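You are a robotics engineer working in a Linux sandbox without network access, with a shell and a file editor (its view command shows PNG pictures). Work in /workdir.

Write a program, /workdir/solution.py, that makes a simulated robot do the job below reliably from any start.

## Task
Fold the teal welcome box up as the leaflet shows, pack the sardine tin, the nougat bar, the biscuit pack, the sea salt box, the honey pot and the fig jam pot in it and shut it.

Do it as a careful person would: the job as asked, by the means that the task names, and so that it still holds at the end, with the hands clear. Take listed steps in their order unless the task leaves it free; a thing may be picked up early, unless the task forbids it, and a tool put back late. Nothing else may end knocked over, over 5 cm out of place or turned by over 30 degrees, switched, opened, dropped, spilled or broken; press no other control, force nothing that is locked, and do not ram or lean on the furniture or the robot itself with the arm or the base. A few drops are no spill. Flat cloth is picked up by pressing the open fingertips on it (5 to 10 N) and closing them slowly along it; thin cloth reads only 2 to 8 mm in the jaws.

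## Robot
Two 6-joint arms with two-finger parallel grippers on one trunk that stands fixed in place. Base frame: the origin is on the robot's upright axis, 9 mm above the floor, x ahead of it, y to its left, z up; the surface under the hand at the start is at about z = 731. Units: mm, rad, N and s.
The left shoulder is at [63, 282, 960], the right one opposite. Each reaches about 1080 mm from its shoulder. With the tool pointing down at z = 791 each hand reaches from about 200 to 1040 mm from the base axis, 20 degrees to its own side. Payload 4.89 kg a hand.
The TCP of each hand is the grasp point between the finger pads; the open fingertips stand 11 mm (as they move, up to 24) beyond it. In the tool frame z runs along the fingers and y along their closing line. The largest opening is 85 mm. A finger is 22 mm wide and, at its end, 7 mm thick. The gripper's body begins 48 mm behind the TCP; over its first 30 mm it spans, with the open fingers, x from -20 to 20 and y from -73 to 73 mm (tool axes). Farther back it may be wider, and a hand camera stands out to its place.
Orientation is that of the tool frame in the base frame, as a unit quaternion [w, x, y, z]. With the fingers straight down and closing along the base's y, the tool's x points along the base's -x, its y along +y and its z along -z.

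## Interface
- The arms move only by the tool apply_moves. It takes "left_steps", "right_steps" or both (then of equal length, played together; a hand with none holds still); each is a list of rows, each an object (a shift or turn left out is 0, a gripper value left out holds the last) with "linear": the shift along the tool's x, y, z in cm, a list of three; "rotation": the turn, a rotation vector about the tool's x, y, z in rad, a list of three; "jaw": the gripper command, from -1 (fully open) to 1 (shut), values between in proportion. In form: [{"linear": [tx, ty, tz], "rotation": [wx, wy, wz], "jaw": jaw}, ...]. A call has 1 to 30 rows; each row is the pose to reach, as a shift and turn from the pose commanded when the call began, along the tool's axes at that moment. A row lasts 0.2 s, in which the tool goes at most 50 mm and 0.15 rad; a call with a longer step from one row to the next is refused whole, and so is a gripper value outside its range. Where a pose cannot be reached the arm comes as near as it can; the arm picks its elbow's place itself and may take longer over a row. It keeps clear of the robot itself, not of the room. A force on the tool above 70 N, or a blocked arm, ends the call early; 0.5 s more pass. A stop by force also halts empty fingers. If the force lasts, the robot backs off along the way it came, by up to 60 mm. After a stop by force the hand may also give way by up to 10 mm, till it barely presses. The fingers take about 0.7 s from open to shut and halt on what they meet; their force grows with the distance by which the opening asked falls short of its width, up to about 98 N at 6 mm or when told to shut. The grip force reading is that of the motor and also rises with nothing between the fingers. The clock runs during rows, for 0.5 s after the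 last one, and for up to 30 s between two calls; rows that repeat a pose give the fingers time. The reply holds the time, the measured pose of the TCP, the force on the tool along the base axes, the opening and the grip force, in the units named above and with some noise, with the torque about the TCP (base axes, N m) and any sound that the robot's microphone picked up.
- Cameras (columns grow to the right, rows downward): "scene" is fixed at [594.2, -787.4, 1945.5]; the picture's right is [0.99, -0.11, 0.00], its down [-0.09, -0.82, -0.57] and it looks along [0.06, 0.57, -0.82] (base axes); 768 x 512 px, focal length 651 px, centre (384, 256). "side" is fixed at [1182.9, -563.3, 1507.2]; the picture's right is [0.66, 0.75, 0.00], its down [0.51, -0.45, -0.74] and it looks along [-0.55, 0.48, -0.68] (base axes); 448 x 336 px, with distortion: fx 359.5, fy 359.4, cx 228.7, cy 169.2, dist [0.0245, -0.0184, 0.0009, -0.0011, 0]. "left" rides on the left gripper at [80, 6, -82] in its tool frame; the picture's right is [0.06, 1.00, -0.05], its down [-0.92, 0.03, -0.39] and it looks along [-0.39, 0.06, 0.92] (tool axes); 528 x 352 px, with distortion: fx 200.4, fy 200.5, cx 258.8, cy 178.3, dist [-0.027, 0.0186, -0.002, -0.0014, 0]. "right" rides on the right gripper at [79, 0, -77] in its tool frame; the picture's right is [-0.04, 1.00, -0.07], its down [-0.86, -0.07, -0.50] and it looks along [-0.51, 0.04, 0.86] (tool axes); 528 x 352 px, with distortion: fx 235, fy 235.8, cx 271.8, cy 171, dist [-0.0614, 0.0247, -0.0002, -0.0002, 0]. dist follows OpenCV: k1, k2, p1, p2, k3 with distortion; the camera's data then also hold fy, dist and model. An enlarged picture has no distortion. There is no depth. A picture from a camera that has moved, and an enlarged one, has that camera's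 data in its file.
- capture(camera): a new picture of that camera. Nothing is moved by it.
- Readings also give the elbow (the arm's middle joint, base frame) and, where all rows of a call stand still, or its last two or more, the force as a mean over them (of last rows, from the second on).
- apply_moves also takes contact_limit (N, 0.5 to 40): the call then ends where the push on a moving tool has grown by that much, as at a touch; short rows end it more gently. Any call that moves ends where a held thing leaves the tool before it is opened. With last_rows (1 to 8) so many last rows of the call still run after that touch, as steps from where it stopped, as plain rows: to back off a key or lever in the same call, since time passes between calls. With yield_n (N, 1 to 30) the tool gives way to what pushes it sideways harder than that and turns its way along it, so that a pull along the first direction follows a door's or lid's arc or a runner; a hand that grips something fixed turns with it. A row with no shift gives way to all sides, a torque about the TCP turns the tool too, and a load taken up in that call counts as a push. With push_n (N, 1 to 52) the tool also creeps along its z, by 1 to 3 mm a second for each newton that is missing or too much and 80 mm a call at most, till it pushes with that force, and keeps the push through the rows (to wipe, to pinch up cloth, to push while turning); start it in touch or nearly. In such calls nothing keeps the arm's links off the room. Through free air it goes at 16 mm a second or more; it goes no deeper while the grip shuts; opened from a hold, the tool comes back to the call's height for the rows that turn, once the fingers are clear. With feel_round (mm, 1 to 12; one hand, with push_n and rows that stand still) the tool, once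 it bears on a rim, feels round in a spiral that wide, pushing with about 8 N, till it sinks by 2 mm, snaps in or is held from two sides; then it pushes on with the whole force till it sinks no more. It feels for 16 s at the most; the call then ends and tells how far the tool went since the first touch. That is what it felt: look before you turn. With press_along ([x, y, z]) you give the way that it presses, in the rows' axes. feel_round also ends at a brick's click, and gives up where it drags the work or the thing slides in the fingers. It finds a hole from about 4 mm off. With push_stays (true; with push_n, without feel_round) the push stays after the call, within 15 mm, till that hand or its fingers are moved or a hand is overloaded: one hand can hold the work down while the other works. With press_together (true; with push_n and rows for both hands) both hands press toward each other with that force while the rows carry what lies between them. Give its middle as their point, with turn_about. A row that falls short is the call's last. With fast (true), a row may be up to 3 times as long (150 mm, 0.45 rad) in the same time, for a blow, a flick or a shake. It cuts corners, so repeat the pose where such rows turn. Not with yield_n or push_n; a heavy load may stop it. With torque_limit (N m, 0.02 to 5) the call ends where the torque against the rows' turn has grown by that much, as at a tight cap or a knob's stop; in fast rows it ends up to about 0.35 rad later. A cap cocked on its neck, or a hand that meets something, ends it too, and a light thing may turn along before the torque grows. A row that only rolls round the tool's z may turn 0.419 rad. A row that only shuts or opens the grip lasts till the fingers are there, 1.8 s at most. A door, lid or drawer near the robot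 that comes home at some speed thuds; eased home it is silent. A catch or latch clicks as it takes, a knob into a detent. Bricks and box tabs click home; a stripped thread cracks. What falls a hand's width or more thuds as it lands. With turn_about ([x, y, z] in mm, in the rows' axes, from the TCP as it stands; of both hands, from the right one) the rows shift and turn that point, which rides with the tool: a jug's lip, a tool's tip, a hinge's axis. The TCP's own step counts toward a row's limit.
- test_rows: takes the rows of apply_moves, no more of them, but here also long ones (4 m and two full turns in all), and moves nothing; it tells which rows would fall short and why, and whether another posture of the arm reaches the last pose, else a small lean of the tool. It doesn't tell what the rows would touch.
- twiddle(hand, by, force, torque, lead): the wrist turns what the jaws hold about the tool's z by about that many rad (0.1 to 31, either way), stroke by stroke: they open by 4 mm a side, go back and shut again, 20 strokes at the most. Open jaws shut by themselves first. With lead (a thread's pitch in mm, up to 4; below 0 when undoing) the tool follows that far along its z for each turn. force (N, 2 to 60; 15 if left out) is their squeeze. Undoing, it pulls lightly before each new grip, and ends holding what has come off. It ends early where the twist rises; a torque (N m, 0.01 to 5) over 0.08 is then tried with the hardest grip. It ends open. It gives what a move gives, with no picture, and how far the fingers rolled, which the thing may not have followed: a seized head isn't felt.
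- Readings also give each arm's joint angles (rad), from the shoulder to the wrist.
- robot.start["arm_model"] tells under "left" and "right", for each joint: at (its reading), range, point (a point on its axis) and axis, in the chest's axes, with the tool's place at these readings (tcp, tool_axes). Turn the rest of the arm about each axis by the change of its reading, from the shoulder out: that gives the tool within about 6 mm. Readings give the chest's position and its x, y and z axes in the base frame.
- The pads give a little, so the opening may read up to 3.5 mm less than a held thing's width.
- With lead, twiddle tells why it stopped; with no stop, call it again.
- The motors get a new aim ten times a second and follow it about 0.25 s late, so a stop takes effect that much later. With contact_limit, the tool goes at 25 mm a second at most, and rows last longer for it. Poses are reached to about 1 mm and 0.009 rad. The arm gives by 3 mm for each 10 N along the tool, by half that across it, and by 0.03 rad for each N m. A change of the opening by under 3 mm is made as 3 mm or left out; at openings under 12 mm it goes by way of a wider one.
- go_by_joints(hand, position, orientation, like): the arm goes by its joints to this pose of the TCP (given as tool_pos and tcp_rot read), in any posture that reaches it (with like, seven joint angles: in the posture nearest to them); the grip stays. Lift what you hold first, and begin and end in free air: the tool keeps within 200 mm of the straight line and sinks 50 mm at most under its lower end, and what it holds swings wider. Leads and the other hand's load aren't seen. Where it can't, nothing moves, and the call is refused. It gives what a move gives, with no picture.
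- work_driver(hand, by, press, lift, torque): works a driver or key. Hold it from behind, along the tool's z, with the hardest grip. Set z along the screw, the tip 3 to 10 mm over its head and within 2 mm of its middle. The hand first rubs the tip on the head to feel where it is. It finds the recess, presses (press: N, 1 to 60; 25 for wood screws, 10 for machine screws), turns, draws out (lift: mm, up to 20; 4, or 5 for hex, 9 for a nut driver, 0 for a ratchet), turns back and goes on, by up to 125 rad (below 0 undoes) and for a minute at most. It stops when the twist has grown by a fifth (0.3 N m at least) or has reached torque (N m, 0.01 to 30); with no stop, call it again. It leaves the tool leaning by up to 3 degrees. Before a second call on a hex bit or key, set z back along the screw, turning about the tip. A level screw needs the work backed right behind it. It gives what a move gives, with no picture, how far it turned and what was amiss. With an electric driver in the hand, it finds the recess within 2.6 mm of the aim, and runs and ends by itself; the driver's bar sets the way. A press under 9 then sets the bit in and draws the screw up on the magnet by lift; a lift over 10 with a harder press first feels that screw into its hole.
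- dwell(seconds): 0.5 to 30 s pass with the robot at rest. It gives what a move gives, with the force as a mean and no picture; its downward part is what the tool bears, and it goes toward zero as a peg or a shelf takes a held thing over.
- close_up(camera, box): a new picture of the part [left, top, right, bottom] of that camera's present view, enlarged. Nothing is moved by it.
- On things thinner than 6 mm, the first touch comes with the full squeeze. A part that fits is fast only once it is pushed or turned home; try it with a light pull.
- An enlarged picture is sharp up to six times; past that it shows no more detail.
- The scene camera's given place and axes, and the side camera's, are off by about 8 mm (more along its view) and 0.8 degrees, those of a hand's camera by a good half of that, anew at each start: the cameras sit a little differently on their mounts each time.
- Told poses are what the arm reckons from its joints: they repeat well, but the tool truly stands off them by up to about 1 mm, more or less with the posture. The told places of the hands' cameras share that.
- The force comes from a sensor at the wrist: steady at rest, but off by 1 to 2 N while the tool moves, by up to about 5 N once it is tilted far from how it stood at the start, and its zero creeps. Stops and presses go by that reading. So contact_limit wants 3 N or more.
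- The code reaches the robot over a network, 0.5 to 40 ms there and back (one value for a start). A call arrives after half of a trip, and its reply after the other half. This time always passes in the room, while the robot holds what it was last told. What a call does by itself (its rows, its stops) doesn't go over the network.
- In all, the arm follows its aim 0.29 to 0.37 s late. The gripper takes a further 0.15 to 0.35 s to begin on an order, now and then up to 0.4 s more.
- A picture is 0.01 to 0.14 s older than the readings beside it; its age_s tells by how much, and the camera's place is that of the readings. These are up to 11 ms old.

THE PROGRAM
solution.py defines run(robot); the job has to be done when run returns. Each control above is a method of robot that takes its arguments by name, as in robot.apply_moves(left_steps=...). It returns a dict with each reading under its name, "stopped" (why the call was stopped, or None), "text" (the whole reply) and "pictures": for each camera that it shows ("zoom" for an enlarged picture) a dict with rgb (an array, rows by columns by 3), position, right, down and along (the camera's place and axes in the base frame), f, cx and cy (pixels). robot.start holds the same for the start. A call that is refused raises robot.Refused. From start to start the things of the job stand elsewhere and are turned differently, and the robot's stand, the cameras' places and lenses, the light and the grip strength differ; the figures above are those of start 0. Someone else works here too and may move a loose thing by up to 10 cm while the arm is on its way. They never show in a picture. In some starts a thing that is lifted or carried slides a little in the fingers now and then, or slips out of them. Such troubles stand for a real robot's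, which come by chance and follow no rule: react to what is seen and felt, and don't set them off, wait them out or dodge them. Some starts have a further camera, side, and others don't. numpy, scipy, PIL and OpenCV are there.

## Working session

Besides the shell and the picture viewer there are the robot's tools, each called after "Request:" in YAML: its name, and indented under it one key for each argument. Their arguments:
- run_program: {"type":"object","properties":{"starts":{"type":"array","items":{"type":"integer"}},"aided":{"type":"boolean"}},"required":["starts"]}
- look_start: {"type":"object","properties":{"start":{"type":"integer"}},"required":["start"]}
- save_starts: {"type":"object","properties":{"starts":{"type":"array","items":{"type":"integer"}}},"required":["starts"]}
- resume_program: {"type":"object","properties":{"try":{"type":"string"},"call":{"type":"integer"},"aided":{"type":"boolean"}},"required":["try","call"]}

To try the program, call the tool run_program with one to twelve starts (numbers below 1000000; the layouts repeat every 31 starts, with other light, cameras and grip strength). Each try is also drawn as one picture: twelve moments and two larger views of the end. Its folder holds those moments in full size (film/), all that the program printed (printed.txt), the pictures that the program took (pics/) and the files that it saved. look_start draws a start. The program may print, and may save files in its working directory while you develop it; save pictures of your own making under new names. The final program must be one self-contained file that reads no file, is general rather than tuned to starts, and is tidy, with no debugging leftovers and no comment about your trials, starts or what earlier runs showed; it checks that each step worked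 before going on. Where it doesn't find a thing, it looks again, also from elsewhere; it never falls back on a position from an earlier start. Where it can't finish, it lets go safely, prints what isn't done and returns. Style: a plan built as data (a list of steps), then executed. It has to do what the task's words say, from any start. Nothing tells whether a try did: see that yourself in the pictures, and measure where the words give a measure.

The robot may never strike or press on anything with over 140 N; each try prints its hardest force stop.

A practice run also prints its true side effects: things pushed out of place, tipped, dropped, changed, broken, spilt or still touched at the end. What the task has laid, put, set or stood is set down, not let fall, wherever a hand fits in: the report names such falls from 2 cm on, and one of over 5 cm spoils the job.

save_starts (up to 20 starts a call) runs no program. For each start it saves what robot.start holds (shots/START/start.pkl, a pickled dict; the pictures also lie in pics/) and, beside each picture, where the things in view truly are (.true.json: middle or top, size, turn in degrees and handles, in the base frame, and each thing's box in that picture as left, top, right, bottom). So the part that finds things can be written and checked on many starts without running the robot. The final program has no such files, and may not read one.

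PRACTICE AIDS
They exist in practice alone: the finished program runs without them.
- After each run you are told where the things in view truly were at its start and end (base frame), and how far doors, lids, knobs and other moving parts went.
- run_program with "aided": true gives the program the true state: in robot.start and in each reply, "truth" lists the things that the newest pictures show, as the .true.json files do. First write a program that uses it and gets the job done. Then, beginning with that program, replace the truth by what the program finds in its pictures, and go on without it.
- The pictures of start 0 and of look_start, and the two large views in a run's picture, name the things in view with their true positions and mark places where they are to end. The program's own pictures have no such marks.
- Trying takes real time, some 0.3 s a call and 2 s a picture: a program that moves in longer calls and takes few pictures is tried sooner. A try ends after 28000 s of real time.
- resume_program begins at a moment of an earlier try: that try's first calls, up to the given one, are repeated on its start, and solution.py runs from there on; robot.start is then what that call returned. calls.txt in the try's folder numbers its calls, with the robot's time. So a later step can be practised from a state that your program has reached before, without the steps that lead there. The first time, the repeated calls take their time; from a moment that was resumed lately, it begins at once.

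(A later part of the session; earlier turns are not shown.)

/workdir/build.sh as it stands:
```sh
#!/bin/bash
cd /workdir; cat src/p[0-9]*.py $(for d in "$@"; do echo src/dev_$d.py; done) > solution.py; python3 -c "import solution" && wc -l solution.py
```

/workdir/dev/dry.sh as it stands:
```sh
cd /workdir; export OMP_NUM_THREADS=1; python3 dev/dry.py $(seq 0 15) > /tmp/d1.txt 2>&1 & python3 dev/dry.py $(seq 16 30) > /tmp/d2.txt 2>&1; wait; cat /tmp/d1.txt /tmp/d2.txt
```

```bash
cd /workdir; cat src/p6_fold.py
```

```text
# ---------------------------------------------------------------------------------- folding

PRY_GAP = 26.0
GIVE = 0.36  # mm that a hand gives way for each newton across it
# The push and the height of each try to pry. Low fingers may meet the table's edge, high ones miss the card's.
PRY_TRIES = (12, -1), (15, 1), (18, -1), (18, 1.6), (20, 0.4)
FLOOR_HOLD = ((0, -50), tool(-90, 0, -14))


def pry_poses(hand):
    """Where the fingers stand, upright, to lift the far side, the front and the lid off the table."""
    return {"far side": (vec(-SIDE_EDGE - 18, SIDE[hand] * 45, 0), tool(), PRY_GAP),
            "front": (vec(0, FRONT_EDGE - 18, 0), tool(-90), PRY_GAP),
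            "lid": (vec(0, FLAP_EDGE + 18, 0), tool(-90), PRY_GAP)}


def pry(arms, hand, edge, inward, lean, rot, lift, push, height):
    """Get the fingers under a flat panel: one drags its edge up, the other takes it over lower down.

    The wrist leans along `lean` meanwhile. Returns the edge's point as it was felt.
    """
    half = PRY_GAP / 2 + 7
    sense = -lean @ np.cross(Z, inward)
    first, second = (PAD * inward - half * lean) @ rot, (PAD * inward + half * lean) @ rot
    roll = np.degrees(np.arcsin(lift / (2 * half)))
    level = turn(Z, -4 * sense) @ rot
    raised = turn(inward, roll * sense) @ level
    swapped = turn(inward, roll * sense) @ turn(Z, 4 * sense) @ rot

    def corner_at(point, pose_rot=level, corner=first):
        return point - pose_rot @ corner, pose_rot, PRY_GAP

    start = edge - half * lean + height * Z
    arms.travel(hand, corner_at(start - 7 * inward + 9 * Z))
    arms.move(hand, corner_at(start - 7 * inward), corner_at(start + 3 * inward), step=4)
    felt = arms.pose(hand)[0] + level @ first
    pressed = felt + inward * push * GIVE
    beside = pressed + 2 * half * cos_sin(roll)[0] * lean
    arms.move(hand, corner_at(pressed - 0.3 * Z),
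              corner_at(pressed + (lift + 0.5) * Z + 0.7 * inward, raised),
              corner_at(beside + Z + 0.7 * inward, swapped, second), step=2.2)
    return felt + half * lean


def stand_by(arms, hand):
    """Hover beside the box on the hand's own side, with the box in view."""
    arms.lift_off(hand)
    arms.hover(hand, (-30, SIDE[hand] * 170, 150), tool(0, 10), PRY_GAP)


def hold_down(job, hand, place, rot, force):
    """Hold the box down with one hand, while the other one's camera sees where it lies."""
    job.arms.hover(hand, (*place, 70), rot, 0)
    job.eyes.track_box(OTHER[hand])
    job.arms.press(hand, place, rot, force)
    job.eyes.track_box(OTHER[hand])


def hold_floor(job, hand):
    """Hold the floor down, the wrist leaning out of the other hand's way."""
    if hand not in job.arms.pressing:
        stand_by(job.arms, OTHER[hand])
        place = vec(0, SIDE[hand] * 58, 20)
        lean = job.arms.least_lean(hand, lambda lean: [(place, tool(0, lean, SIDE[hand] * 25), 0)])
        hold_down(job, hand, place[:2], tool(0, lean, SIDE[hand] * 25), 50)


def draw_closer(job):
    """Take the standing near side between the fingers and slide the box to its place of work."""
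    arms = job.arms
    for _ in range(3):
        goal = Frame(arms.frame.from_base(job.work_place.origin), job.work_place.yaw - arms.frame.yaw)
        if np.linalg.norm(goal.origin) + 3 * abs(goal.yaw) < 6:
            return
        tip, rot = vec(HALF_X + 1, -10, 28), tool(-90)
        arms.lift_off("right")
        arms.rest("right")
        arms.travel("left", (tip, rot, 30))
        arms.move("left", (tip, rot, 0), wait=4)
        tip, rot = goal.to_base(tip), goal.rot @ rot
        arms.move("left", (tip, rot, None), step=5, wait=1)
        arms.move("left", (tip, rot, 30), wait=3)
        arms.move("left", (tip + 60 * Z, rot, None))
        arms.frame = job.work_place
        arms.hover("left", (-20, -80, 150), tool(0, 10), PRY_GAP)
        job.eyes.track_box("left")
    raise Trouble("the box does not follow the hand")


def angle_from_above(job, hand, panel, point):
    """Hover with the camera over the point and measure the panel's angle."""
    job.arms.hover(hand, point + (-35, 0, 55), tool(), height=80)
    return job.eyes.measure_angle(hand, panel)


def fold_side(job, panel, sign):
    """Lift a side wall and bend it well past upright, so that it stays up when it springs back."""
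    arms, rot = job.arms, tool()
    hand = "left" if sign > 0 else min(HANDS, key=lambda hand: max(arms.lack(hand, pry_poses(hand)["far side"]), -15))
    hold_floor(job, OTHER[hand])
    y, hinge, depth, bend = SIDE[hand] * 45, HALF_X, 9.0, 156

    def on_face(angle, radius, gap=None, deeper=0.0):
        c, s = cos_sin(angle)
        return vec(sign * (hinge + PAD + radius * c + 1.5 * s), y, 1.5 + radius * s - 1.5 * c - deeper), rot, gap

    def under_edge(angle):
        c, s = cos_sin(angle)
        return vec(sign * (hinge + PAD + 46.5 * c + 1.5 * s), y, 49.5 * s - 7), rot, None

    for push, height in PRY_TRIES:
        if job.angles[panel] < 35:
            edge = pry(arms, hand, vec(sign * SIDE_EDGE, y, 0), -sign * X, SIDE[hand] * Y, rot, 7, push, height)
            hinge = sign * edge[0] - WALL
        else:
            arms.travel(hand, (vec(sign * (SIDE_EDGE + 16), y, 4), rot, PRY_GAP), 75)
        arms.move(hand, *map(under_edge, (12, 20, 30, 40, 50, 60)), on_face(75, 40), on_face(90, 37))
        arms.move(hand, on_face(95, 39, 0))
        for _ in range(6):
            arms.move(hand, *(on_face(angle, 40) for angle in (112, 125, 140)), on_face(bend, 40, None, depth), step=15)
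            lag = arms.pose(hand)[0][2] - on_face(bend, 40)[0][2]
            if lag < 2 - depth:
                break
            depth = min(14.0, depth + 0.7 * (lag - 2.7))
        arms.move(hand, *(on_face(angle, 37) for angle in (120, 100, 80, 65)))
        if angle_from_above(job, hand, panel, vec(sign * HALF_X, y, 50)) > 83:
            job.angles.update(dict.fromkeys(hanging_on(panel)[1:], -31.0))  # the floor has bent the ears back
            return
        bend += 3 * (job.angles[panel] > 35)
    raise Trouble(f"the {panel} does not stay up")


def fold_ear(job, panel, sign, hand):
    """Swing an ear of a standing side wall inward, far enough to stay across the box."""
    arms, end, bend = job.arms, SIDE[hand], 176 if hand == "left" else 172
    hinge = vec(sign * HALF_X, end * EAR_HINGE, 0)
    if hand == "left":
        hold_floor(job, "right")
    else:
        hold_tray(job)

    def on_face(angle, lean):
        # High up and drawing toward the crease, the fingers keep the ear's corner out of the floor's slot.
        c, s = cos_sin(angle)
        normal = vec(sign * c, end * s, 0)
        radius, height = np.interp(angle, (-55, 30, 110), (38, 46, 37)), np.interp(angle, (110, 145), (32, 22))
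        return against(hinge + vec(-sign * s * radius, end * c * radius, height) + 1.5 * normal, normal, tool(0, lean))

    lean = arms.least_lean(hand, lambda lean: [lifted(on_face(-55, lean), 46, 0)])
    for _ in range(3):
        start = max(job.angles[panel] - 35, -55) if job.angles[panel] > 20 else -55
        arms.travel(hand, on_face(start, lean), 75)
        angles = [*np.arange(start + 15, bend, 15), *[bend, 145, 120, 145] * 4, *np.linspace(bend, 60, 6)]
        arms.move(hand, *(on_face(angle, lean) for angle in angles), step=25)
        if angle_from_above(job, hand, panel, vec(sign * 70, end * 100, 50)) > 82:
            return
        bend += 4
    raise Trouble(f"the {panel} does not stay in")


def square_side(arms, sign):
    """Push a side wall upright; where it sags, its ear stands too high for the wall to roll over it."""
    def beside(out, lean, z=50):
        return vec(sign * (HALF_X + out), -40, z) + tool(0, lean) @ vec(sign * PAD, 0, 12), tool(0, lean), 0

    lean = arms.least_lean("left", lambda lean: [beside(22, lean, 85)])
    arms.travel("left", beside(22, lean), 75)
    arms.move("left", *(beside(out, lean) for out in (0.5, 0.5, 0.5, 10)), step=4)


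def raise_front(job):
    """Lift the front panel, bend its top over first and then raise the wall."""
    arms, rot = job.arms, tool(-90)
    hold_floor(job, "right")

    def circle(angle, radius=78, y=0.0, z=1.5):
        return y - radius * cos_sin(angle)[0], z + radius * cos_sin(angle)[1]

    way = [(-100 * cos_sin(angle)[0], 103 * cos_sin(angle)[1] - 12) for angle in (12, 20, 28)]
    way += [circle(angle, 53, -46, 2 - (angle - 40) / 12) for angle in (50, 65, 76)]
    way += [*map(circle, (52, 62, 72, 82, 90, 100, 110, 117)), (41, 60), (43, 50), (43, 50), (43, 50), (41, 60)]
    way += [*map(circle, (117, 100, 85)), (-30, 78), (-75, 72), (-85, 110)]
    for sign in (1, -1):
        square_side(arms, sign)
    for push, height in PRY_TRIES:
        edge = pry(arms, "left", vec(0, FRONT_EDGE, 0), Y, X, rot, 12, push, height)
        arms.frame = arms.frame.moved(0, np.clip(edge[1] - FRONT_EDGE, -2, 2))
        job.angles.update({"front wall": 42.0, "wall top": 33.0})
        arms.move("left", *((vec(0, y - HALF_Y - PAD, z), rot, None) for y, z in way))
        arms.hover("left", (0, -175, 110), tool(0, 0, -30), 47)
        if job.eyes.measure_front("left") > 20:
            return
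        job.eyes.track_box("left")
    raise Trouble("the front wall does not come up")


def roll_front(job):
    """Roll the inner wall over the ears, pinch it and push it down till its tabs click into the floor."""
    arms = job.arms
    hold_floor(job, "right")

    def inner_tip(y, z, lean, gap):
        return vec(0, y - HALF_Y, z) - gap / 2 * upright(lean), tool(0, 0, -lean), gap

    def folding(angle, radius, lean):
        c, s = cos_sin(angle)
        y = 6.8 + radius * c + s
        return inner_tip(y, 50.7 - radius * s - 1.5 * c, lean, (y + 2.5) / cos_sin(lean)[0])

    arms.travel("left", inner_tip(-92, 50, 30, 14), 100)
    arms.move("left", inner_tip(-62, 50, 30, 14), inner_tip(-48, 63, 30, 47), step=10, wait=1)
    over = ((-30, 74), (-10, 78), (10, 75), (26, 66), (35, 57), (39, 49))
    arms.move("left", *(inner_tip(y, z, 30, 47) for y, z in over), step=7)
    # The fingertip folds the wall, slides toward its edge while it is slack, and leads it down to the floor.
    # The pad takes the edge over only then: on a flatter wall it would stick and jam it.
    for point in ((15, 31, 27), (30, 30, 24), (45, 29, 20), (56, 28, 17), (41, 33, 17), (39, 42, 15),
                  (46, 43, 10), (52, 43, 6), (58, 43, 3), (63, 43, 0)):
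        arms.move("left", folding(*point), step=3, wait=1)
    for y in (28.5, 24.5, 20, 16, 12):
        arms.move("left", inner_tip(y, 4, 0, y + 1.5), step=8, wait=1)
        if arms.width("left") > y + 10:
            arms.move("left", inner_tip(42, 10, 0, 55), step=8, wait=3)
            arms.move("left", inner_tip(42, 100, 0, 55), step=15)
            raise Trouble("the inner wall has jammed")
    job.angles.update(dict.fromkeys(LOCKED, 90.0))
    for pull in range(4):
        for _ in range(2):
            arms.move("left", inner_tip(3.5 - pull, 4.5, 0, 3), wait=3)
            arms.move("left", inner_tip(13, 4.5, 0, 19), wait=2)
        arms.travel("left", inner_tip(10, 60, 0, 0), 65)
        for z in (46, 43, 40):
            if arms.clicks < 2:
                arms.move("left", inner_tip(10, z, 0, 0), step=3, wait=1)
        arms.move("left", inner_tip(10, 90, 0, 0), step=20)
        if arms.clicks >= 2:
            return
        arms.move("left", inner_tip(24, 90, 0, 34), wait=3)
        arms.move("left", inner_tip(24, 4.5, 0, 34), inner_tip(14, 4.5, 0, 19), step=10)
    raise Trouble("the inner wall's tabs did not click home")


def hold_tray(job):
    """Hold the tray down with the left hand, just behind the front wall."""
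    if "left" not in job.arms.pressing:
        stand_by(job.arms, "right")
        hold_down(job, "left", *FLOOR_HOLD, 50)


def raise_back(job):
    """Lift the lid by its end and swing it up, which bends the back wall upright."""
    arms, rot = job.arms, tool(-90)
    corner = vec(0, -PAD, 14) @ rot
    hold_tray(job)

    def at_edge(angle, lean, radius):
        leaning = turn(X, -lean) @ rot
        return HALF_Y * Y + radius * upright(angle) - leaning @ corner, leaning, None

    arc = [(20, 35), (30, 30), (45, 20), (60, 10), (75, 5)]
    for push, height in PRY_TRIES:
        length = pry(arms, "right", vec(0, FLAP_EDGE, 0), -Y, X, rot, 14, push - 4, height)[1] - HALF_Y
        way = [(8, 0), (9, 35), *arc, (90, 0), (90, 0), (90, 0), *arc[::-1]]
        arms.move("right", *(at_edge(angle, lean, length - 2.8) for angle, lean in way),
                  at_edge(18, 35, length + 30), step=25)
        arms.hover("right", (0, 330, 230), tool(0, 0, 25), 85, 200)
        if job.eyes.measure_lid("right") > 11:
            return
    raise Trouble("the back wall does not come up")


HELD_WALL = 58.0  # the back wall's angle while the lid is held upright
LID_FOOT = vec(0, HALF_Y, 1.5) + WALL * upright(HELD_WALL)


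def wing_tool(sign, lean):
    """The left hand reaches over the lid's top, turned so that the hands' cameras keep apart."""
    return turn(X, 45) @ tool(15 * sign, lean)


def wing_lean(arms):
    return arms.least_lean("left", lambda lean: [(LID_FOOT + (-135, 38, 167), wing_tool(-1, lean), 0),
                                                 (LID_FOOT + (-137, -70, 162), wing_tool(-1, lean), 0)])


def take_lid(job):
    """Scoop the leaning lid up, grip it across the flap's crease and swing the back wall upright with it."""
    arms = job.arms
    hold_tray(job)
    rot = tool(0, wing_lean(arms))
    slope = lid_slope(job.angles)
    low = min(slope - 8, 14)

    def lower_tip(angle, tilt, depth, gap=85):
        lean = 90 - angle + tilt
        point = vec(0, HALF_Y, 1.5) + (FLAP_EDGE - HALF_Y - depth) * upright(angle)
        return point - max(gap / 2 - 1.5, 0) * upright(-lean), turn(X, -lean) @ rot, gap

    way = [(slope + 15, -30, -12), (low + 10, -30, -12), (low, -30, -12), (low, -25, 15), (24, -15, 15), (36, -5, 15),
           (40, 0, 35, 70), (40, 0, 65, 36)]
    arms.travel("right", lower_tip(*way[0]), 200)
    arms.move("right", *(lower_tip(*point) for point in way), step=30)
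    arms.move("right", lower_tip(40, 0, 65, 12), lower_tip(40, 0, 65, 0), step=4, wait=4)
    if not 1.5 < arms.width("right") < 6:
        arms.move("right", lower_tip(40, 0, 60, 36), lower_tip(40, 0, -30), step=15)
        raise Trouble("the lid is not between the fingers")
    # A light pull keeps the lid's own crease straight; where it slackens tells how deep the grip is.
    way = [(50, 0, 54), (60, 0, 50), (70, 0, 48), (80, 0, 47), *[(70, 0, 47), (88, 3, 47), (88, 3, 47)] * 3]
    arms.move("right", *(lower_tip(*point, 0) for point in way), step=20)
    for depth in range(49, 66, 3):
        arms.move("right", lower_tip(86, 0, depth, 0))
        if arms.force("right")[2] > -5:
            break
    arms.move("right", (LID_FOOT + (arms.pose("right")[0][2] - 1 - WALL) * Z, rot, 0), step=10, wait=1)
    job.angles.update({"back wall": HELD_WALL, "lid": 90 - HELD_WALL})
    arms.lift_off("left")


def fold_wing(job, panel, sign):
    """Hook a wing forward by its top edge, then bend it almost flat onto the lid."""
    arms, bend = job.arms, 172
    rot = wing_tool(sign, wing_lean(arms))

    def beside(out, y, z):
        return LID_FOOT + (sign * (LID_HALF + out), y, z), rot, 0

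    def on_face(angle):
        c, s = cos_sin(angle)
        normal = vec(sign * s, c, 0)
        return against(beside(30 * c, -30 * s, 106)[0] + 1.5 * normal, normal, rot)

    for _ in range(3):
        arms.travel("left", beside(45, -70, 162), 190)
        if job.angles[panel] < 55:
            arms.move("left", beside(40, 35, 166))
            arms.move("left", beside(40, 35, 133), beside(42, 5, 131), beside(34, -20, 122), beside(22, -28, 110), step=8)
        else:
            arms.move("left", on_face(50))
        angles = [*np.linspace(90, bend, 6), *[140, 115, 140, bend] * 3, *np.linspace(bend, 65, 6)]
        arms.move("left", *map(on_face, angles), beside(35, -70, 152), step=15)
        arms.hover("left", *beside(-55 * sign, -107, 152))
        if job.eyes.measure_angle("left", panel) > 83:
            return
        bend += 3
    raise Trouble(f"the {panel} does not stay in")


def fold_flap(job):
    """Take the flap alone and turn it over while the lid is laid back; it is left springy."""
    arms = job.arms
    rot = tool(0, wing_lean(arms))
    hold_down(job, "left", *FLOOR_HOLD, 20)
    grip = arms.pose("right")[0]
    higher = vec(*grip[:2], LID_FOOT[2] + LID + 14)
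    crease = higher[1:] - (HALF_Y, 15.5)
    arms.move("right", (grip - 3 * Y, rot, 12), wait=3)
    arms.move("right", (higher - 3 * Y, rot, 12), (higher, rot, 0), step=20, wait=4)

    def holding(lid, flap, gap=None, out=14):
        along = lid + flap + 5
        radius = np.interp(lid, (40, heading(crease)), (211, np.linalg.norm(crease)))
        return vec(grip[0], HALF_Y, 1.5) + radius * upright(lid) + out * upright(along), turn(X, along - 90) @ rot, gap

    way = (70, 20), (60, 32), (50, 45), (42, 58), (35, 70), (27, 85), (20, 100), (17, 115)
    arms.move("right", *(holding(*point) for point in way), step=15)
    held = 1.5 < arms.width("right") < 6
    arms.move("right", holding(20, 100), holding(25, 80), holding(30, 58), step=15)
    arms.move("right", holding(30, 58, 50), wait=3)
    arms.move("right", holding(30, 58, 50, 70))
    arms.hover("right", (20, 250, 230), tool(0, 15), 85, 200)
    job.angles["flap"] = 58.0
    job.eyes.measure_lid("right")
    if not held or job.eyes.measure_angle("right", "flap") < 35:
        raise Trouble("the flap is not folded")
    arms.lift_off("left")


def shut_lid(job):
    """The right hand swings the lid down while the left tucks the flap in and then presses it flush."""
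    arms = job.arms

    def on_lid(wall, lid, radius, lean=45):
        normal = upright(wall + lid - 90)
        point = vec(0, HALF_Y, 1.5) + WALL * upright(wall) + radius * upright(wall + lid) + 1.5 * normal
        return against(point, normal, tool(0, 0, lean))

    def face_at(y, z, lean=6):
        rot = tool(-90, 0, -lean)
        return vec(0, y, z) + PAD * rot[:, 0], rot, 0

    def on_flap(flap):
        tip = vec(0, HALF_Y, 1.5 + WALL) + LID * upright(158) + FLAP * upright(158 + flap) + 1.5 * upright(68 + flap)
        return face_at(tip[1], tip[2] - 7)

    arms.rest("right")
    if lid_slope(job.angles) < 90:
        arms.hover("left", (-30, -90, 170), tool(0, 10), 0, 170)
        job.eyes.track_box("left")
    arms.travel("left", face_at(-HALF_Y - 12, 33, 30), 120)
    arms.move("left", face_at(-HALF_Y - 1, 33, 30), step=6)
    low = min(lid_slope(job.angles) - 8, 18)
    arms.travel("right", on_lid(low, 3, 215, 40), 200)
    arms.move("right", on_lid(low, 3, 150, 60), step=20)
    # The wings pass the ears only if the back wall stands upright: push at its top, then go on over the lid's crease.
    way = (35, 3, 150), (55, 3, 150), (75, 3, 150), (35, 52, 15), (50, 40, 10), (70, 20, 8), (80, 10, 8)
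    arms.move("right", *(on_lid(*point, 55) for point in way), step=15)
    way = (0, 8, 55), (20, 14), (40, 22), (55, 32), (62, 48), (68, 68), (70, 83)
    arms.move_gently("right", *(on_lid(89, *point) for point in way))
    arms.move("left", face_at(-125, 33, 30), face_at(-125, 85), step=20)
    arms.move("left", *map(on_flap, (50, 60, 70, 80, 90, 100)), face_at(-73, 62), step=5)
    arms.move_together({"right": [on_lid(89, 76, 83), on_lid(89, 80, 84), on_lid(89, 85, 85)],
                        "left": [face_at(-73, 56), face_at(-74, 56), face_at(-76, 56)]}, step=2.5)
    arms.move("left", face_at(-95, 57), step=8)
    arms.travel("left", (vec(0, -58, 100), tool(-90), 0), 105)
    free = arms.force("left")
    for z in (74, 66, 58, 52.5):
        arms.move("left", (vec(0, -58, z), tool(-90), 0), step=6)
        if (arms.force("left") - free)[2] > 6:
            break
    arms.move("right", (arms.pose("right")[0] + (0, 90, 70), tool(0, 0, 30), 0), step=25)
    arms.rest("right")
    if not seen_shut(job):
        raise Trouble("the lid does not stay shut")


def seen_shut(job):
    job.arms.hover("left", (60, -110, 150), tool(-45, 15, -15), 85, 150)
    return job.eyes.lid_is_shut("left")


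def push_back(job):
    """Slide the shut box away from the table's edge if it had to be folded close to it."""
    arms, rot = job.arms, tool(0, 15)
    for _ in range(3):
        if room_to_edge(job, arms.frame) > 15:
            return
        way = next((way for way in range(10, 60, 5) if room_to_edge(job, arms.frame.moved(-way, 0)) > 25), 60)
        tip = against(vec(HALF_X + CARD / 2, 0, 16), X, rot)[0]
        arms.travel("left", (tip + 12 * X, rot, 70))
        arms.move("left", (tip - way * X, rot, None), step=5, wait=1)
        arms.move("left", (tip + (12 - way) * X, rot, None))
        arms.frame = arms.frame.moved(-way, 0)
        arms.hover("left", (-20, -80, 170), tool(0, 10), 85)
        job.eyes.track_box("left")
        if not seen_shut(job):
            raise Trouble("the lid has come open")
    raise Trouble("the box still stands at the table's edge")
```

```bash
cd /workdir; ./build.sh; bash dev/dry.sh
```

```text
1924 solution.py
Traceback (most recent call last):
  File "/workdir/dev/dry.py", line 57, in <module>
    R.rel=Relief(j.fixtures,j.arms.frame,None,[t for t in j.things.values() if action.__name__ not in ('pack','make_room','shut_lid')]); action(j,*a)
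                                                                                                                                         ~~~~~~^^^^^^
  File "/workdir/src/p5_carry.py", line 251, in pack
    move_aside(job, name, lambda thing: handy(arms, thing, relief))
    ~~~~~~~~~~^^^^^^^^^^^^^^^^^^^^^^^^^^^^^^^^^^^^^^^^^^^^^^^^^^^^^
  File "/workdir/src/p5_carry.py", line 227, in move_aside
    plan = take(job, name, plan_for)
  File "/workdir/src/p5_carry.py", line 119, in take
    if arms.lower(grip.hand, pose, 8) < 4 and squeeze(arms, grip.hand, pose, grip.span(thing, rot), thing.carton):
                                              ~~~~~~~^^^^^^^^^^^^^^^^^^^^^^^^^^^^^^^^^^^^^^^^^^^^^^^^^^^^^^^^^^^^
TypeError: squeeze() takes 4 positional arguments but 5 were given
Traceback (most recent call last):
  File "/workdir/dev/dry.py", line 57, in <module>
    R.rel=Relief(j.fixtures,j.arms.frame,None,[t for t in j.things.values() if action.__name__ not in ('pack','make_room','shut_lid')]); action(j,*a)
                                                                                                                                         ~~~~~~^^^^^^
  File "/workdir/src/p5_carry.py", line 333, in make_room
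    move_aside(job, name, lambda there: handy(arms, there, later) and not in_the_way(
    ~~~~~~~~~~^^^^^^^^^^^^^^^^^^^^^^^^^^^^^^^^^^^^^^^^^^^^^^^^^^^^^^^^^^^^^^^^^^^^^^^
  File "/workdir/src/p5_carry.py", line 227, in move_aside
    plan = take(job, name, plan_for)
  File "/workdir/src/p5_carry.py", line 119, in take
    if arms.lower(grip.hand, pose, 8) < 4 and squeeze(arms, grip.hand, pose, grip.span(thing, rot), thing.carton):
                                              ~~~~~~~^^^^^^^^^^^^^^^^^^^^^^^^^^^^^^^^^^^^^^^^^^^^^^^^^^^^^^^^^^^^
TypeError: squeeze() takes 4 positional arguments but 5 were given
```

```bash
cd /workdir; cat dev/dry.py; cat src/dev_b.py src/dev_log.py; nproc
```

```text
exec(open('/workdir/dev/off.py').read())
from scipy.spatial import cKDTree
C=pickle.load(open('/workdir/dev/cal.pkl','rb'))
class Mock:
    Refused=KeyError
    def __init__(s,n): s.start=Fake(n).start; s.st=dict(s.start); s.t=0; s.notes={}; s.tag=''
    def capture(s,camera): return s.start
    def note(s,k,v):
        k=s.tag+':'+k; s.notes[k]=max(s.notes.get(k,(-1e9,'')),(v,''.join(str(j.arms.frame.from_base(s.cur[h][0]+22*s.cur[h][1][:,2]).round().astype(int).tolist()).replace(' ','') for h in HANDS if k.split(':')[1][0] in ('h',h[0]))))
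    def apply_moves(s,left_steps=None,right_steps=None,**o):
        A=j.arms; st=dict(s.st); S={'left':left_steps,'right':right_steps}; n=len(left_steps or right_steps); assert 1<=n<=30; s.t+=0.2*n+0.5
        base={h:A.tcp(h) for h in HANDS}; s.cur=cur=dict(base)
        for i in range(n):
            for h in HANDS:
                if S[h]:
                    r=S[h][i]; p=base[h][0]+base[h][1]@vec(*r['linear'])*10; R=base[h][1]@Rotation.from_rotvec(r['rotation']).as_matrix()
                    assert np.linalg.norm(p-cur[h][0])<50.01 and Rotation.from_matrix(cur[h][1].T@R).magnitude()<.1501
                    cur[h]=p,R
                    if 'jaw' in r: st[h+'_width']=(1-r['jaw'])*42.5
                    _,sr,roll=A.posture(h,p,R)
                    if sr>ARM_SPAN+4: s.note(h[0]+'far',sr-ARM_SPAN)
                    if abs(roll)>170: s.note(h[0]+'roll',abs(roll))
            P={h:hand_points(round(st[h+'_width']))[::3]@cur[h][1].T+cur[h][0]+tip_length(st[h+'_width'])*cur[h][1][:,2] for h in HANDS}
            if np.linalg.norm(cur['left'][0]-cur['right'][0])<300:
                d=cKDTree(P['left']).query(P['right'],distance_upper_bound=21)[0].min()
                if d<12: s.note('hands',-d)
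            if s.rel:
                for h in HANDS:
                    Q=P[h][P[h][:,2]>A.frame.origin[2]+4]
                    if S[h] and s.rel.depth(Q,0)>0: s.note(h[0]+'hit',s.rel.depth(Q,0))
        for h in HANDS:
            x,y,z,w=Rotation.from_matrix(cur[h][1]).as_quat(); st[h+'_tool_pos']=cur[h][0]; st[h+'_tcp_rot']=[w,x,y,z]
        if s.tag.startswith(('take_lid','fold_flap')): st['right_width']=max(st['right_width'],3)
        st['left_grasp_force']=st['right_grasp_force']=9; st['stopped']=None; st['text']='heard: click, click' if s.tag.startswith('roll') else ''; s.st=st; return st
def touch(self,hand,place,rot): self.travel(hand,against(vec(*place,3),Z,rot)); return self.force(hand)-50*Z
Arms.touch=touch
Eyes.track_box=lambda *a,**k:None
Eyes.look=lambda s,c,look=Eyes.look:look(s,c) if not j.views else j.views[0]
def choose(s,view,panel,ranges): s.angles.update({k:{'lid':91 if R.tag[:4] in ("shut","push") else 8,'back wall':25,'front wall':43,'flap':90 if R.tag[:4] in ("shut","push") else 58}.get(k,88) for k in ranges})
Eyes.choose=choose
def ma(s,h,p): choose(s,0,p,[p]); return s.angles[p]
Eyes.measure_angle=ma
def squeeze(arms,hand,pose,width): arms.move(hand,lifted(pose,0,width)); R.notes[R.tag[:9]+":grip"+str(len(R.notes))]=(width,"") if not R.tag.startswith("pack") or any(k.startswith(R.tag[:9]+":grip") for k in R.notes) else None; return True
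_fit,_fn=fit_thing,find_near
for n in map(int,sys.argv[1:]):
    R=Mock(n); R.rel=None; j=Job(R); j.eyes.errors=C[n][2]; j.arms.frame=Frame(*C[n][:2]); j.views=[j.eyes.look(c) for c in j.eyes.errors]; T=truth(n%31)
    def find_near(job,name,p,*a): job.things[name]=replace(THINGS[name],frame=Frame(vec(*T[name]['centre'][:2],j.arms.frame.origin[2]),T[name]['yaw'])); return True
    fit_thing=_fit; import os
    if not os.path.exists(f'/tmp/map{n}.pkl'): map_table(j); pickle.dump((j.things,j.fixtures,j.table_outline,j.table_points),open(f'/tmp/map{n}.pkl','wb'))
    j.things,j.fixtures,j.table_outline,j.table_points=pickle.load(open(f'/tmp/map{n}.pkl','rb')); j.arms.rest(*HANDS); j.look=lambda c:j.views[0]
    def find_near(job,name,p,*a): return look_at(job,p+20*Z)
    fit_thing=lambda v,t:(replace(t,size=t.size.copy()),1)
    exec(open('/workdir/dev/dry_extra.py').read())
    try:
        for _,_,action,*a in PLAN[2:]:
            R.tag=action.__name__+''.join(' '+str(x) for x in a[:1])
            R.rel=Relief(j.fixtures,j.arms.frame,None,[t for t in j.things.values() if action.__name__ not in ('pack','make_room','shut_lid')]); action(j,*a)
        withdraw(j)
    except Trouble as e: print('FAIL',R.tag,e)
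    print(n,'t%d'%R.t,'; '.join('%s%.0f%s'%(k,*v) for k,v in R.notes.items() if v),flush=True)
TN = {'far side': 'left side', 'near side': 'right side', 'flap': 'lid flap', 'far wing': 'left lid wing', 'near wing': 'right lid wing'}
def tn(p): return 'teal welcome box ' + TN.get(p, p.replace('far', 'left').replace('near', 'right'))
def ab(p): return ''.join(w[0] for w in p.split()).upper() if ' ' in p and 'wing' not in p else p.replace(' wing', 'W')
_attempt, _run, _Job, _choose = attempt, run, Job, Eyes.choose
FULL = open('full.txt', 'w')
def say(*a): print(*a, file=FULL, flush=True)
def state(L): return ' '.join('%s%.0f' % (ab(p), L.fresh[tn(p)]['now']) for p in PANELS if tn(p) in L.fresh and abs(L.fresh[tn(p)]['now']) > 1)
def choose(s, view, panel, ranges):
    _choose(s, view, panel, ranges); L = s.arms.robot
    L.out += ['%s=%.0f/%s' % (ab(p), s.angles[p], '%.0f' % L.fresh[tn(p)]['now'] if tn(p) in L.fresh else '?') for p in ranges]
Eyes.choose = choose
_ma = Eyes.measure_angle
def measure_angle(s, hand, p):
    L = s.arms.robot; n = len(L.out); a = _ma(s, hand, p)
    if len(L.out) == n: L.out += ['%s~%.0f/%s' % (ab(p), a, '%.0f' % L.fresh[tn(p)]['now'] if tn(p) in L.fresh else '?')]
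    return a
Eyes.measure_angle = measure_angle
_mt = Arms.move_together
def move_together(s, paths, *a, **k):
    try: _mt(s, paths, *a, **k)
    finally:
        for h, P in paths.items():
            say('  c%d t%.0f' % (s.robot.n, s.state['t']), h[0], s.pose(h)[0], 'e', s.pose(h)[0] - P[-1][0], 'F', s.force(h), 'w%.1f/%.0f' % (s.width(h), s.state[h + '_grasp_force']), state(s.robot), *[l[:150] for l in s.state['text'].split('\n') if not l.startswith(('t:', 'left', 'right', 'chest', 'stops so'))])
Arms.move_together = move_together
def attempt(job, tries, action, arguments):
    if action in (hands_off, open_jaws, withdraw): return _attempt(job, tries, action, arguments)
    L = job.arms.robot; L.tag = action.__name__ + ' ' + ' '.join(map(str, arguments[:1])); L.out = []; say('STEP', L.tag, 'after call', L.n)
    if job.things:
        A = job.arms; pickle.dump(dict(job={k: v for k, v in job.__dict__.items() if k not in ('arms', 'eyes', 'views', 'things', 'fixtures', 'work_place')}, wp=job.work_place and (job.work_place.origin, job.work_place.yaw), fixtures=job.fixtures[::6, ::6], things={n: (t.size, t.frame.origin, t.frame.yaw) for n, t in job.things.items()},
            arms={k: v for k, v in A.__dict__.items() if k not in ('robot', 'state', 'frame')}, frame=(A.frame.origin, A.frame.yaw), errors=job.eyes.errors, T=L.T, tag=L.tag), open('st%d.pkl' % L.n, 'wb'))
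    n0 = L.n
    try: _attempt(job, tries, action, arguments)
    finally:
        if action is not map_table:
            L.capture('scene'); extra = ''
            if action is pack:
                t, b = L.T[arguments[0]], L.T['teal welcome box']; extra = '%s y%.0f t%.0f' % (job.arms.frame.from_base(vec(*t['centre'][:2], t['foot_top_z'][0])).round().astype(int), wrap(t['yaw'] - b['yaw'], 90), t['tilt'])
            line = 'c%d t%.0f %s %s | %s %s' % (n0, L.last['t'], L.tag.replace('fold_ear ', '').replace('fold_side ', '').replace('fold_wing ', ''), ' '.join(L.out), extra or state(L), L.err()); say(line)
def Job(robot):
    j = robot.job = _Job(robot)
    if RESUME:
        d = pickle.load(open('/workdir/runs/%s/st%d.pkl' % RESUME, 'rb')); j.angles.update(d['job'].pop('angles')); j.__dict__.update(d['job']); j.arms.__dict__.update(d['arms']); j.arms.frame = Frame(*d['frame']); j.work_place = d['wp'] and Frame(*d['wp']); j.eyes.errors = d['errors']
        j.fixtures = np.kron(d['fixtures'], np.ones((6, 6), np.float32)); j.things = {n: replace(THINGS[n], size=t[0], frame=Frame(*t[1:])) for n, t in d['things'].items()}; robot.T = d['T']; robot.n = RESUME[1]
        while PLAN[0][2].__name__ + ' ' + ' '.join(map(str, PLAN[0][3:4])) != d['tag']: PLAN.pop(0)
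        if STEPS: del PLAN[STEPS:]
    return j
def run(robot):
    if RESUME and 'arm_model' not in robot.start: robot.start['arm_model'] = pickle.load(open('/workdir/shots/0/start.pkl', 'rb'))['arm_model']
    L = Log(robot)
    try: _run(L)
    except Exception: print('\n'.join(l[:130] for l in traceback.format_exc().splitlines() if '^^' not in l)[-600:])
    L.dump()
RESUME = None; STEPS = 0
def auto_resume(robot, table):
    """dev: pick the resume point by the robot's time"""
    global RESUME
    def at(d, c): return [float(l.split()[1]) for l in open('/workdir/runs/%s/calls.txt' % d) if l.split()[0] == str(c)][0]
    RESUME = min(table, key=lambda x: abs(at(*x) - robot.start['t']))
_run2 = run
def run(robot):
    if TABLE: auto_resume(robot, TABLE)
    _run2(robot)
TABLE = None


import pickle, traceback
np.set_printoptions(precision=1, suppress=True, linewidth=200)
class Log:
    def __init__(s, robot):
        s.r = robot; s.start = robot.start; s.Refused = robot.Refused; s.shots = []; s.T = {}; s.last = robot.start; s.tag = ''; s.job = None; s.n = -1; s.out = []; s.note(robot.start)
    def note(s, r):
        s.n += 1
        if 'left_tool_pos' in r: s.last = r
        s.fresh = {t['name']: t for t in r.get('truth') or []}; s.T.update(s.fresh); return r
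    def capture(s, camera):
        r = s.note(s.r.capture(camera=camera)); j = s.job
        p = dict(r['pictures'][camera]); p['rgb'] = cv2.imencode('.png', p['rgb'])[1]
        s.shots.append(dict(camera=camera, tag=s.tag, pic=p, T=dict(s.T), fresh=list(s.fresh), state={k: v for k, v in s.last.items() if k not in ('pictures', 'truth')},
                            frame=(j.arms.frame.origin, j.arms.frame.yaw), angles=dict(j.angles), errors=dict(j.eyes.errors)))
        return r
    def __getattr__(s, k):
        return lambda **a: s.note(getattr(s.r, k)(**a))
    def err(s):
        b = s.T['teal welcome box']; F = Frame(vec(*b['centre'][:2], b['foot_top_z'][0]), b['yaw']); f = s.job.arms.frame
        return 'e%.0f,%.0f,%.0f' % (*F.from_base(f.origin)[:2], wrap(f.yaw - F.yaw))
    def dump(s):
        pickle.dump(dict(shots=s.shots, start={k: v for k, v in s.start.items() if k != 'pictures'}), open('log.pkl', 'wb'))
2
```

```bash
cd /workdir; sed -i 's/def squeeze(arms,hand,pose,width):/def squeeze(arms,hand,pose,width,frail):/' dev/dry.py; timeout 570 bash dev/dry.sh 2>&1 | cut -c1-330
```

```text
0 t510 fold_wing far wing:hands-3[-132,146,197][0,113,199]; fold_wing near wing:hands-2[132,146,204][0,113,199]; pack sard:grip350
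1 t518 make_room:grip040; fold_wing far wing:hands-1[-131,146,184][1,113,199]; fold_wing near wing:hands-1[133,146,177][1,113,199]
2 t509 fold_wing far wing:hands-1[-131,146,184][1,113,199]; fold_wing near wing:hands-1[133,146,177][1,113,199]
3 t479 fold_wing far wing:hands-3[-132,146,197][0,113,199]; fold_wing near wing:hands-2[132,146,204][0,113,199]
4 t504 fold_wing far wing:hands-3[-132,146,197][0,113,199]; fold_wing near wing:hands-2[132,146,204][0,113,199]; pack bisc:grip543
5 t495 fold_wing far wing:hands-2[-131,146,197][1,113,199]; fold_wing near wing:hands-1[133,146,178][1,113,199]
6 t478 make_room:grip047; fold_wing far wing:hands-3[-132,146,197][0,113,199]; fold_wing near wing:hands-2[132,146,204][0,113,199]
7 t505 make_room:grip046; fold_wing far wing:hands-3[-132,146,197][0,113,199]; fold_wing near wing:hands-2[132,146,204][0,113,199]
8 t486 fold_wing far wing:hands-3[-132,146,197][0,113,199]; fold_wing near wing:hands-2[132,146,204][0,113,199]
9 t503 fold_wing far wing:hands-3[-132,146,211][0,113,199]; fold_wing near wing:hands-1[132,146,197][0,113,199]
10 t508 make_room:grip033; fold_wing far wing:hands-3[-132,146,197][0,113,199]; fold_wing near wing:hands-2[132,146,204][0,113,199]
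11 t489 fold_wing far wing:hands-3[-132,146,197][0,113,199]; fold_wing near wing:hands-2[132,146,204][0,113,199]
12 t487 fold_wing far wing:hands-1[-132,131,176][1,113,199]; fold_wing near wing:hands-1[133,146,197][1,113,199]
13 t503 fold_wing far wing:hands-3[-132,146,197][0,113,199]; fold_wing near wing:hands-2[132,146,204][0,113,199]; pack sard:grip348
14 t487 fold_wing far wing:hands-3[-132,146,197][0,113,199]; fold_wing near wing:hands-2[132,146,204][0,113,199]
15 t506 make_room:grip042; fold_wing far wing:hands-3[-132,146,197][0,113,199]; fold_wing near wing:hands-2[132,146,204][0,113,199]
16 t525 make_room:grip045; fold_wing far wing:hands-1[-132,131,176][1,113,199]; fold_wing near wing:hands-1[133,146,197][1,113,199]
17 t488 fold_wing far wing:hands-3[-132,146,197][0,113,199]; fold_wing near wing:hands-2[132,146,204][0,113,199]
18 t486 fold_wing far wing:hands-3[-132,146,197][0,113,199]; fold_wing near wing:hands-2[132,146,204][0,113,199]
19 t519 fold_wing far wing:hands-1[-131,146,184][1,113,199]; fold_wing near wing:hands-1[133,146,177][1,113,199]; push_back:lhit29[64,0,6]
20 t505 fold_wing far wing:hands-3[-132,146,197][0,113,199]; fold_wing near wing:hands-2[132,146,204][0,113,199]
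21 t489 fold_wing far wing:hands-1[-132,131,176][1,113,199]; fold_wing near wing:hands-1[133,146,197][1,113,199]
22 t528 make_room:grip032; fold_wing far wing:hands-1[-131,146,184][1,113,199]; fold_wing near wing:hands-1[133,146,177][1,113,199]
23 t523 make_room:grip042; fold_wing far wing:hands-3[-132,146,197][0,113,199]; fold_wing near wing:hands-2[132,146,204][0,113,199]; pack bisc:grip645
24 t529 make_room:grip042; fold_wing far wing:hands-3[-132,146,197][0,113,199]; fold_wing near wing:hands-2[132,146,204][0,113,199]; push_back:lhit22[82,0,6]
25 t488 make_room:grip047; fold_wing far wing:hands-3[-132,146,197][0,113,199]; fold_wing near wing:hands-2[132,146,204][0,113,199]
26 t489 fold_wing far wing:hands-3[-132,146,197][0,113,199]; fold_wing near wing:hands-2[132,146,204][0,113,199]
27 t519 make_room:grip045; fold_wing far wing:hands-1[-131,146,184][1,113,199]; fold_wing near wing:hands-1[133,146,177][1,113,199]
28 t504 make_room:grip042; fold_wing far wing:hands-3[-132,146,197][0,113,199]; fold_wing near wing:hands-2[132,146,204][0,113,199]
29 t518 make_room:grip045; fold_wing far wing:hands-1[-131,146,184][1,113,199]; fold_wing near wing:hands-1[133,146,177][1,113,199]
30 t494 fold_wing far wing:hands-1[-132,131,176][1,113,199]; fold_wing near wing:hands-1[133,146,197][1,113,199]
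```

```bash
cd /workdir; ./build.sh log b
```

```text
2011 solution.py
```

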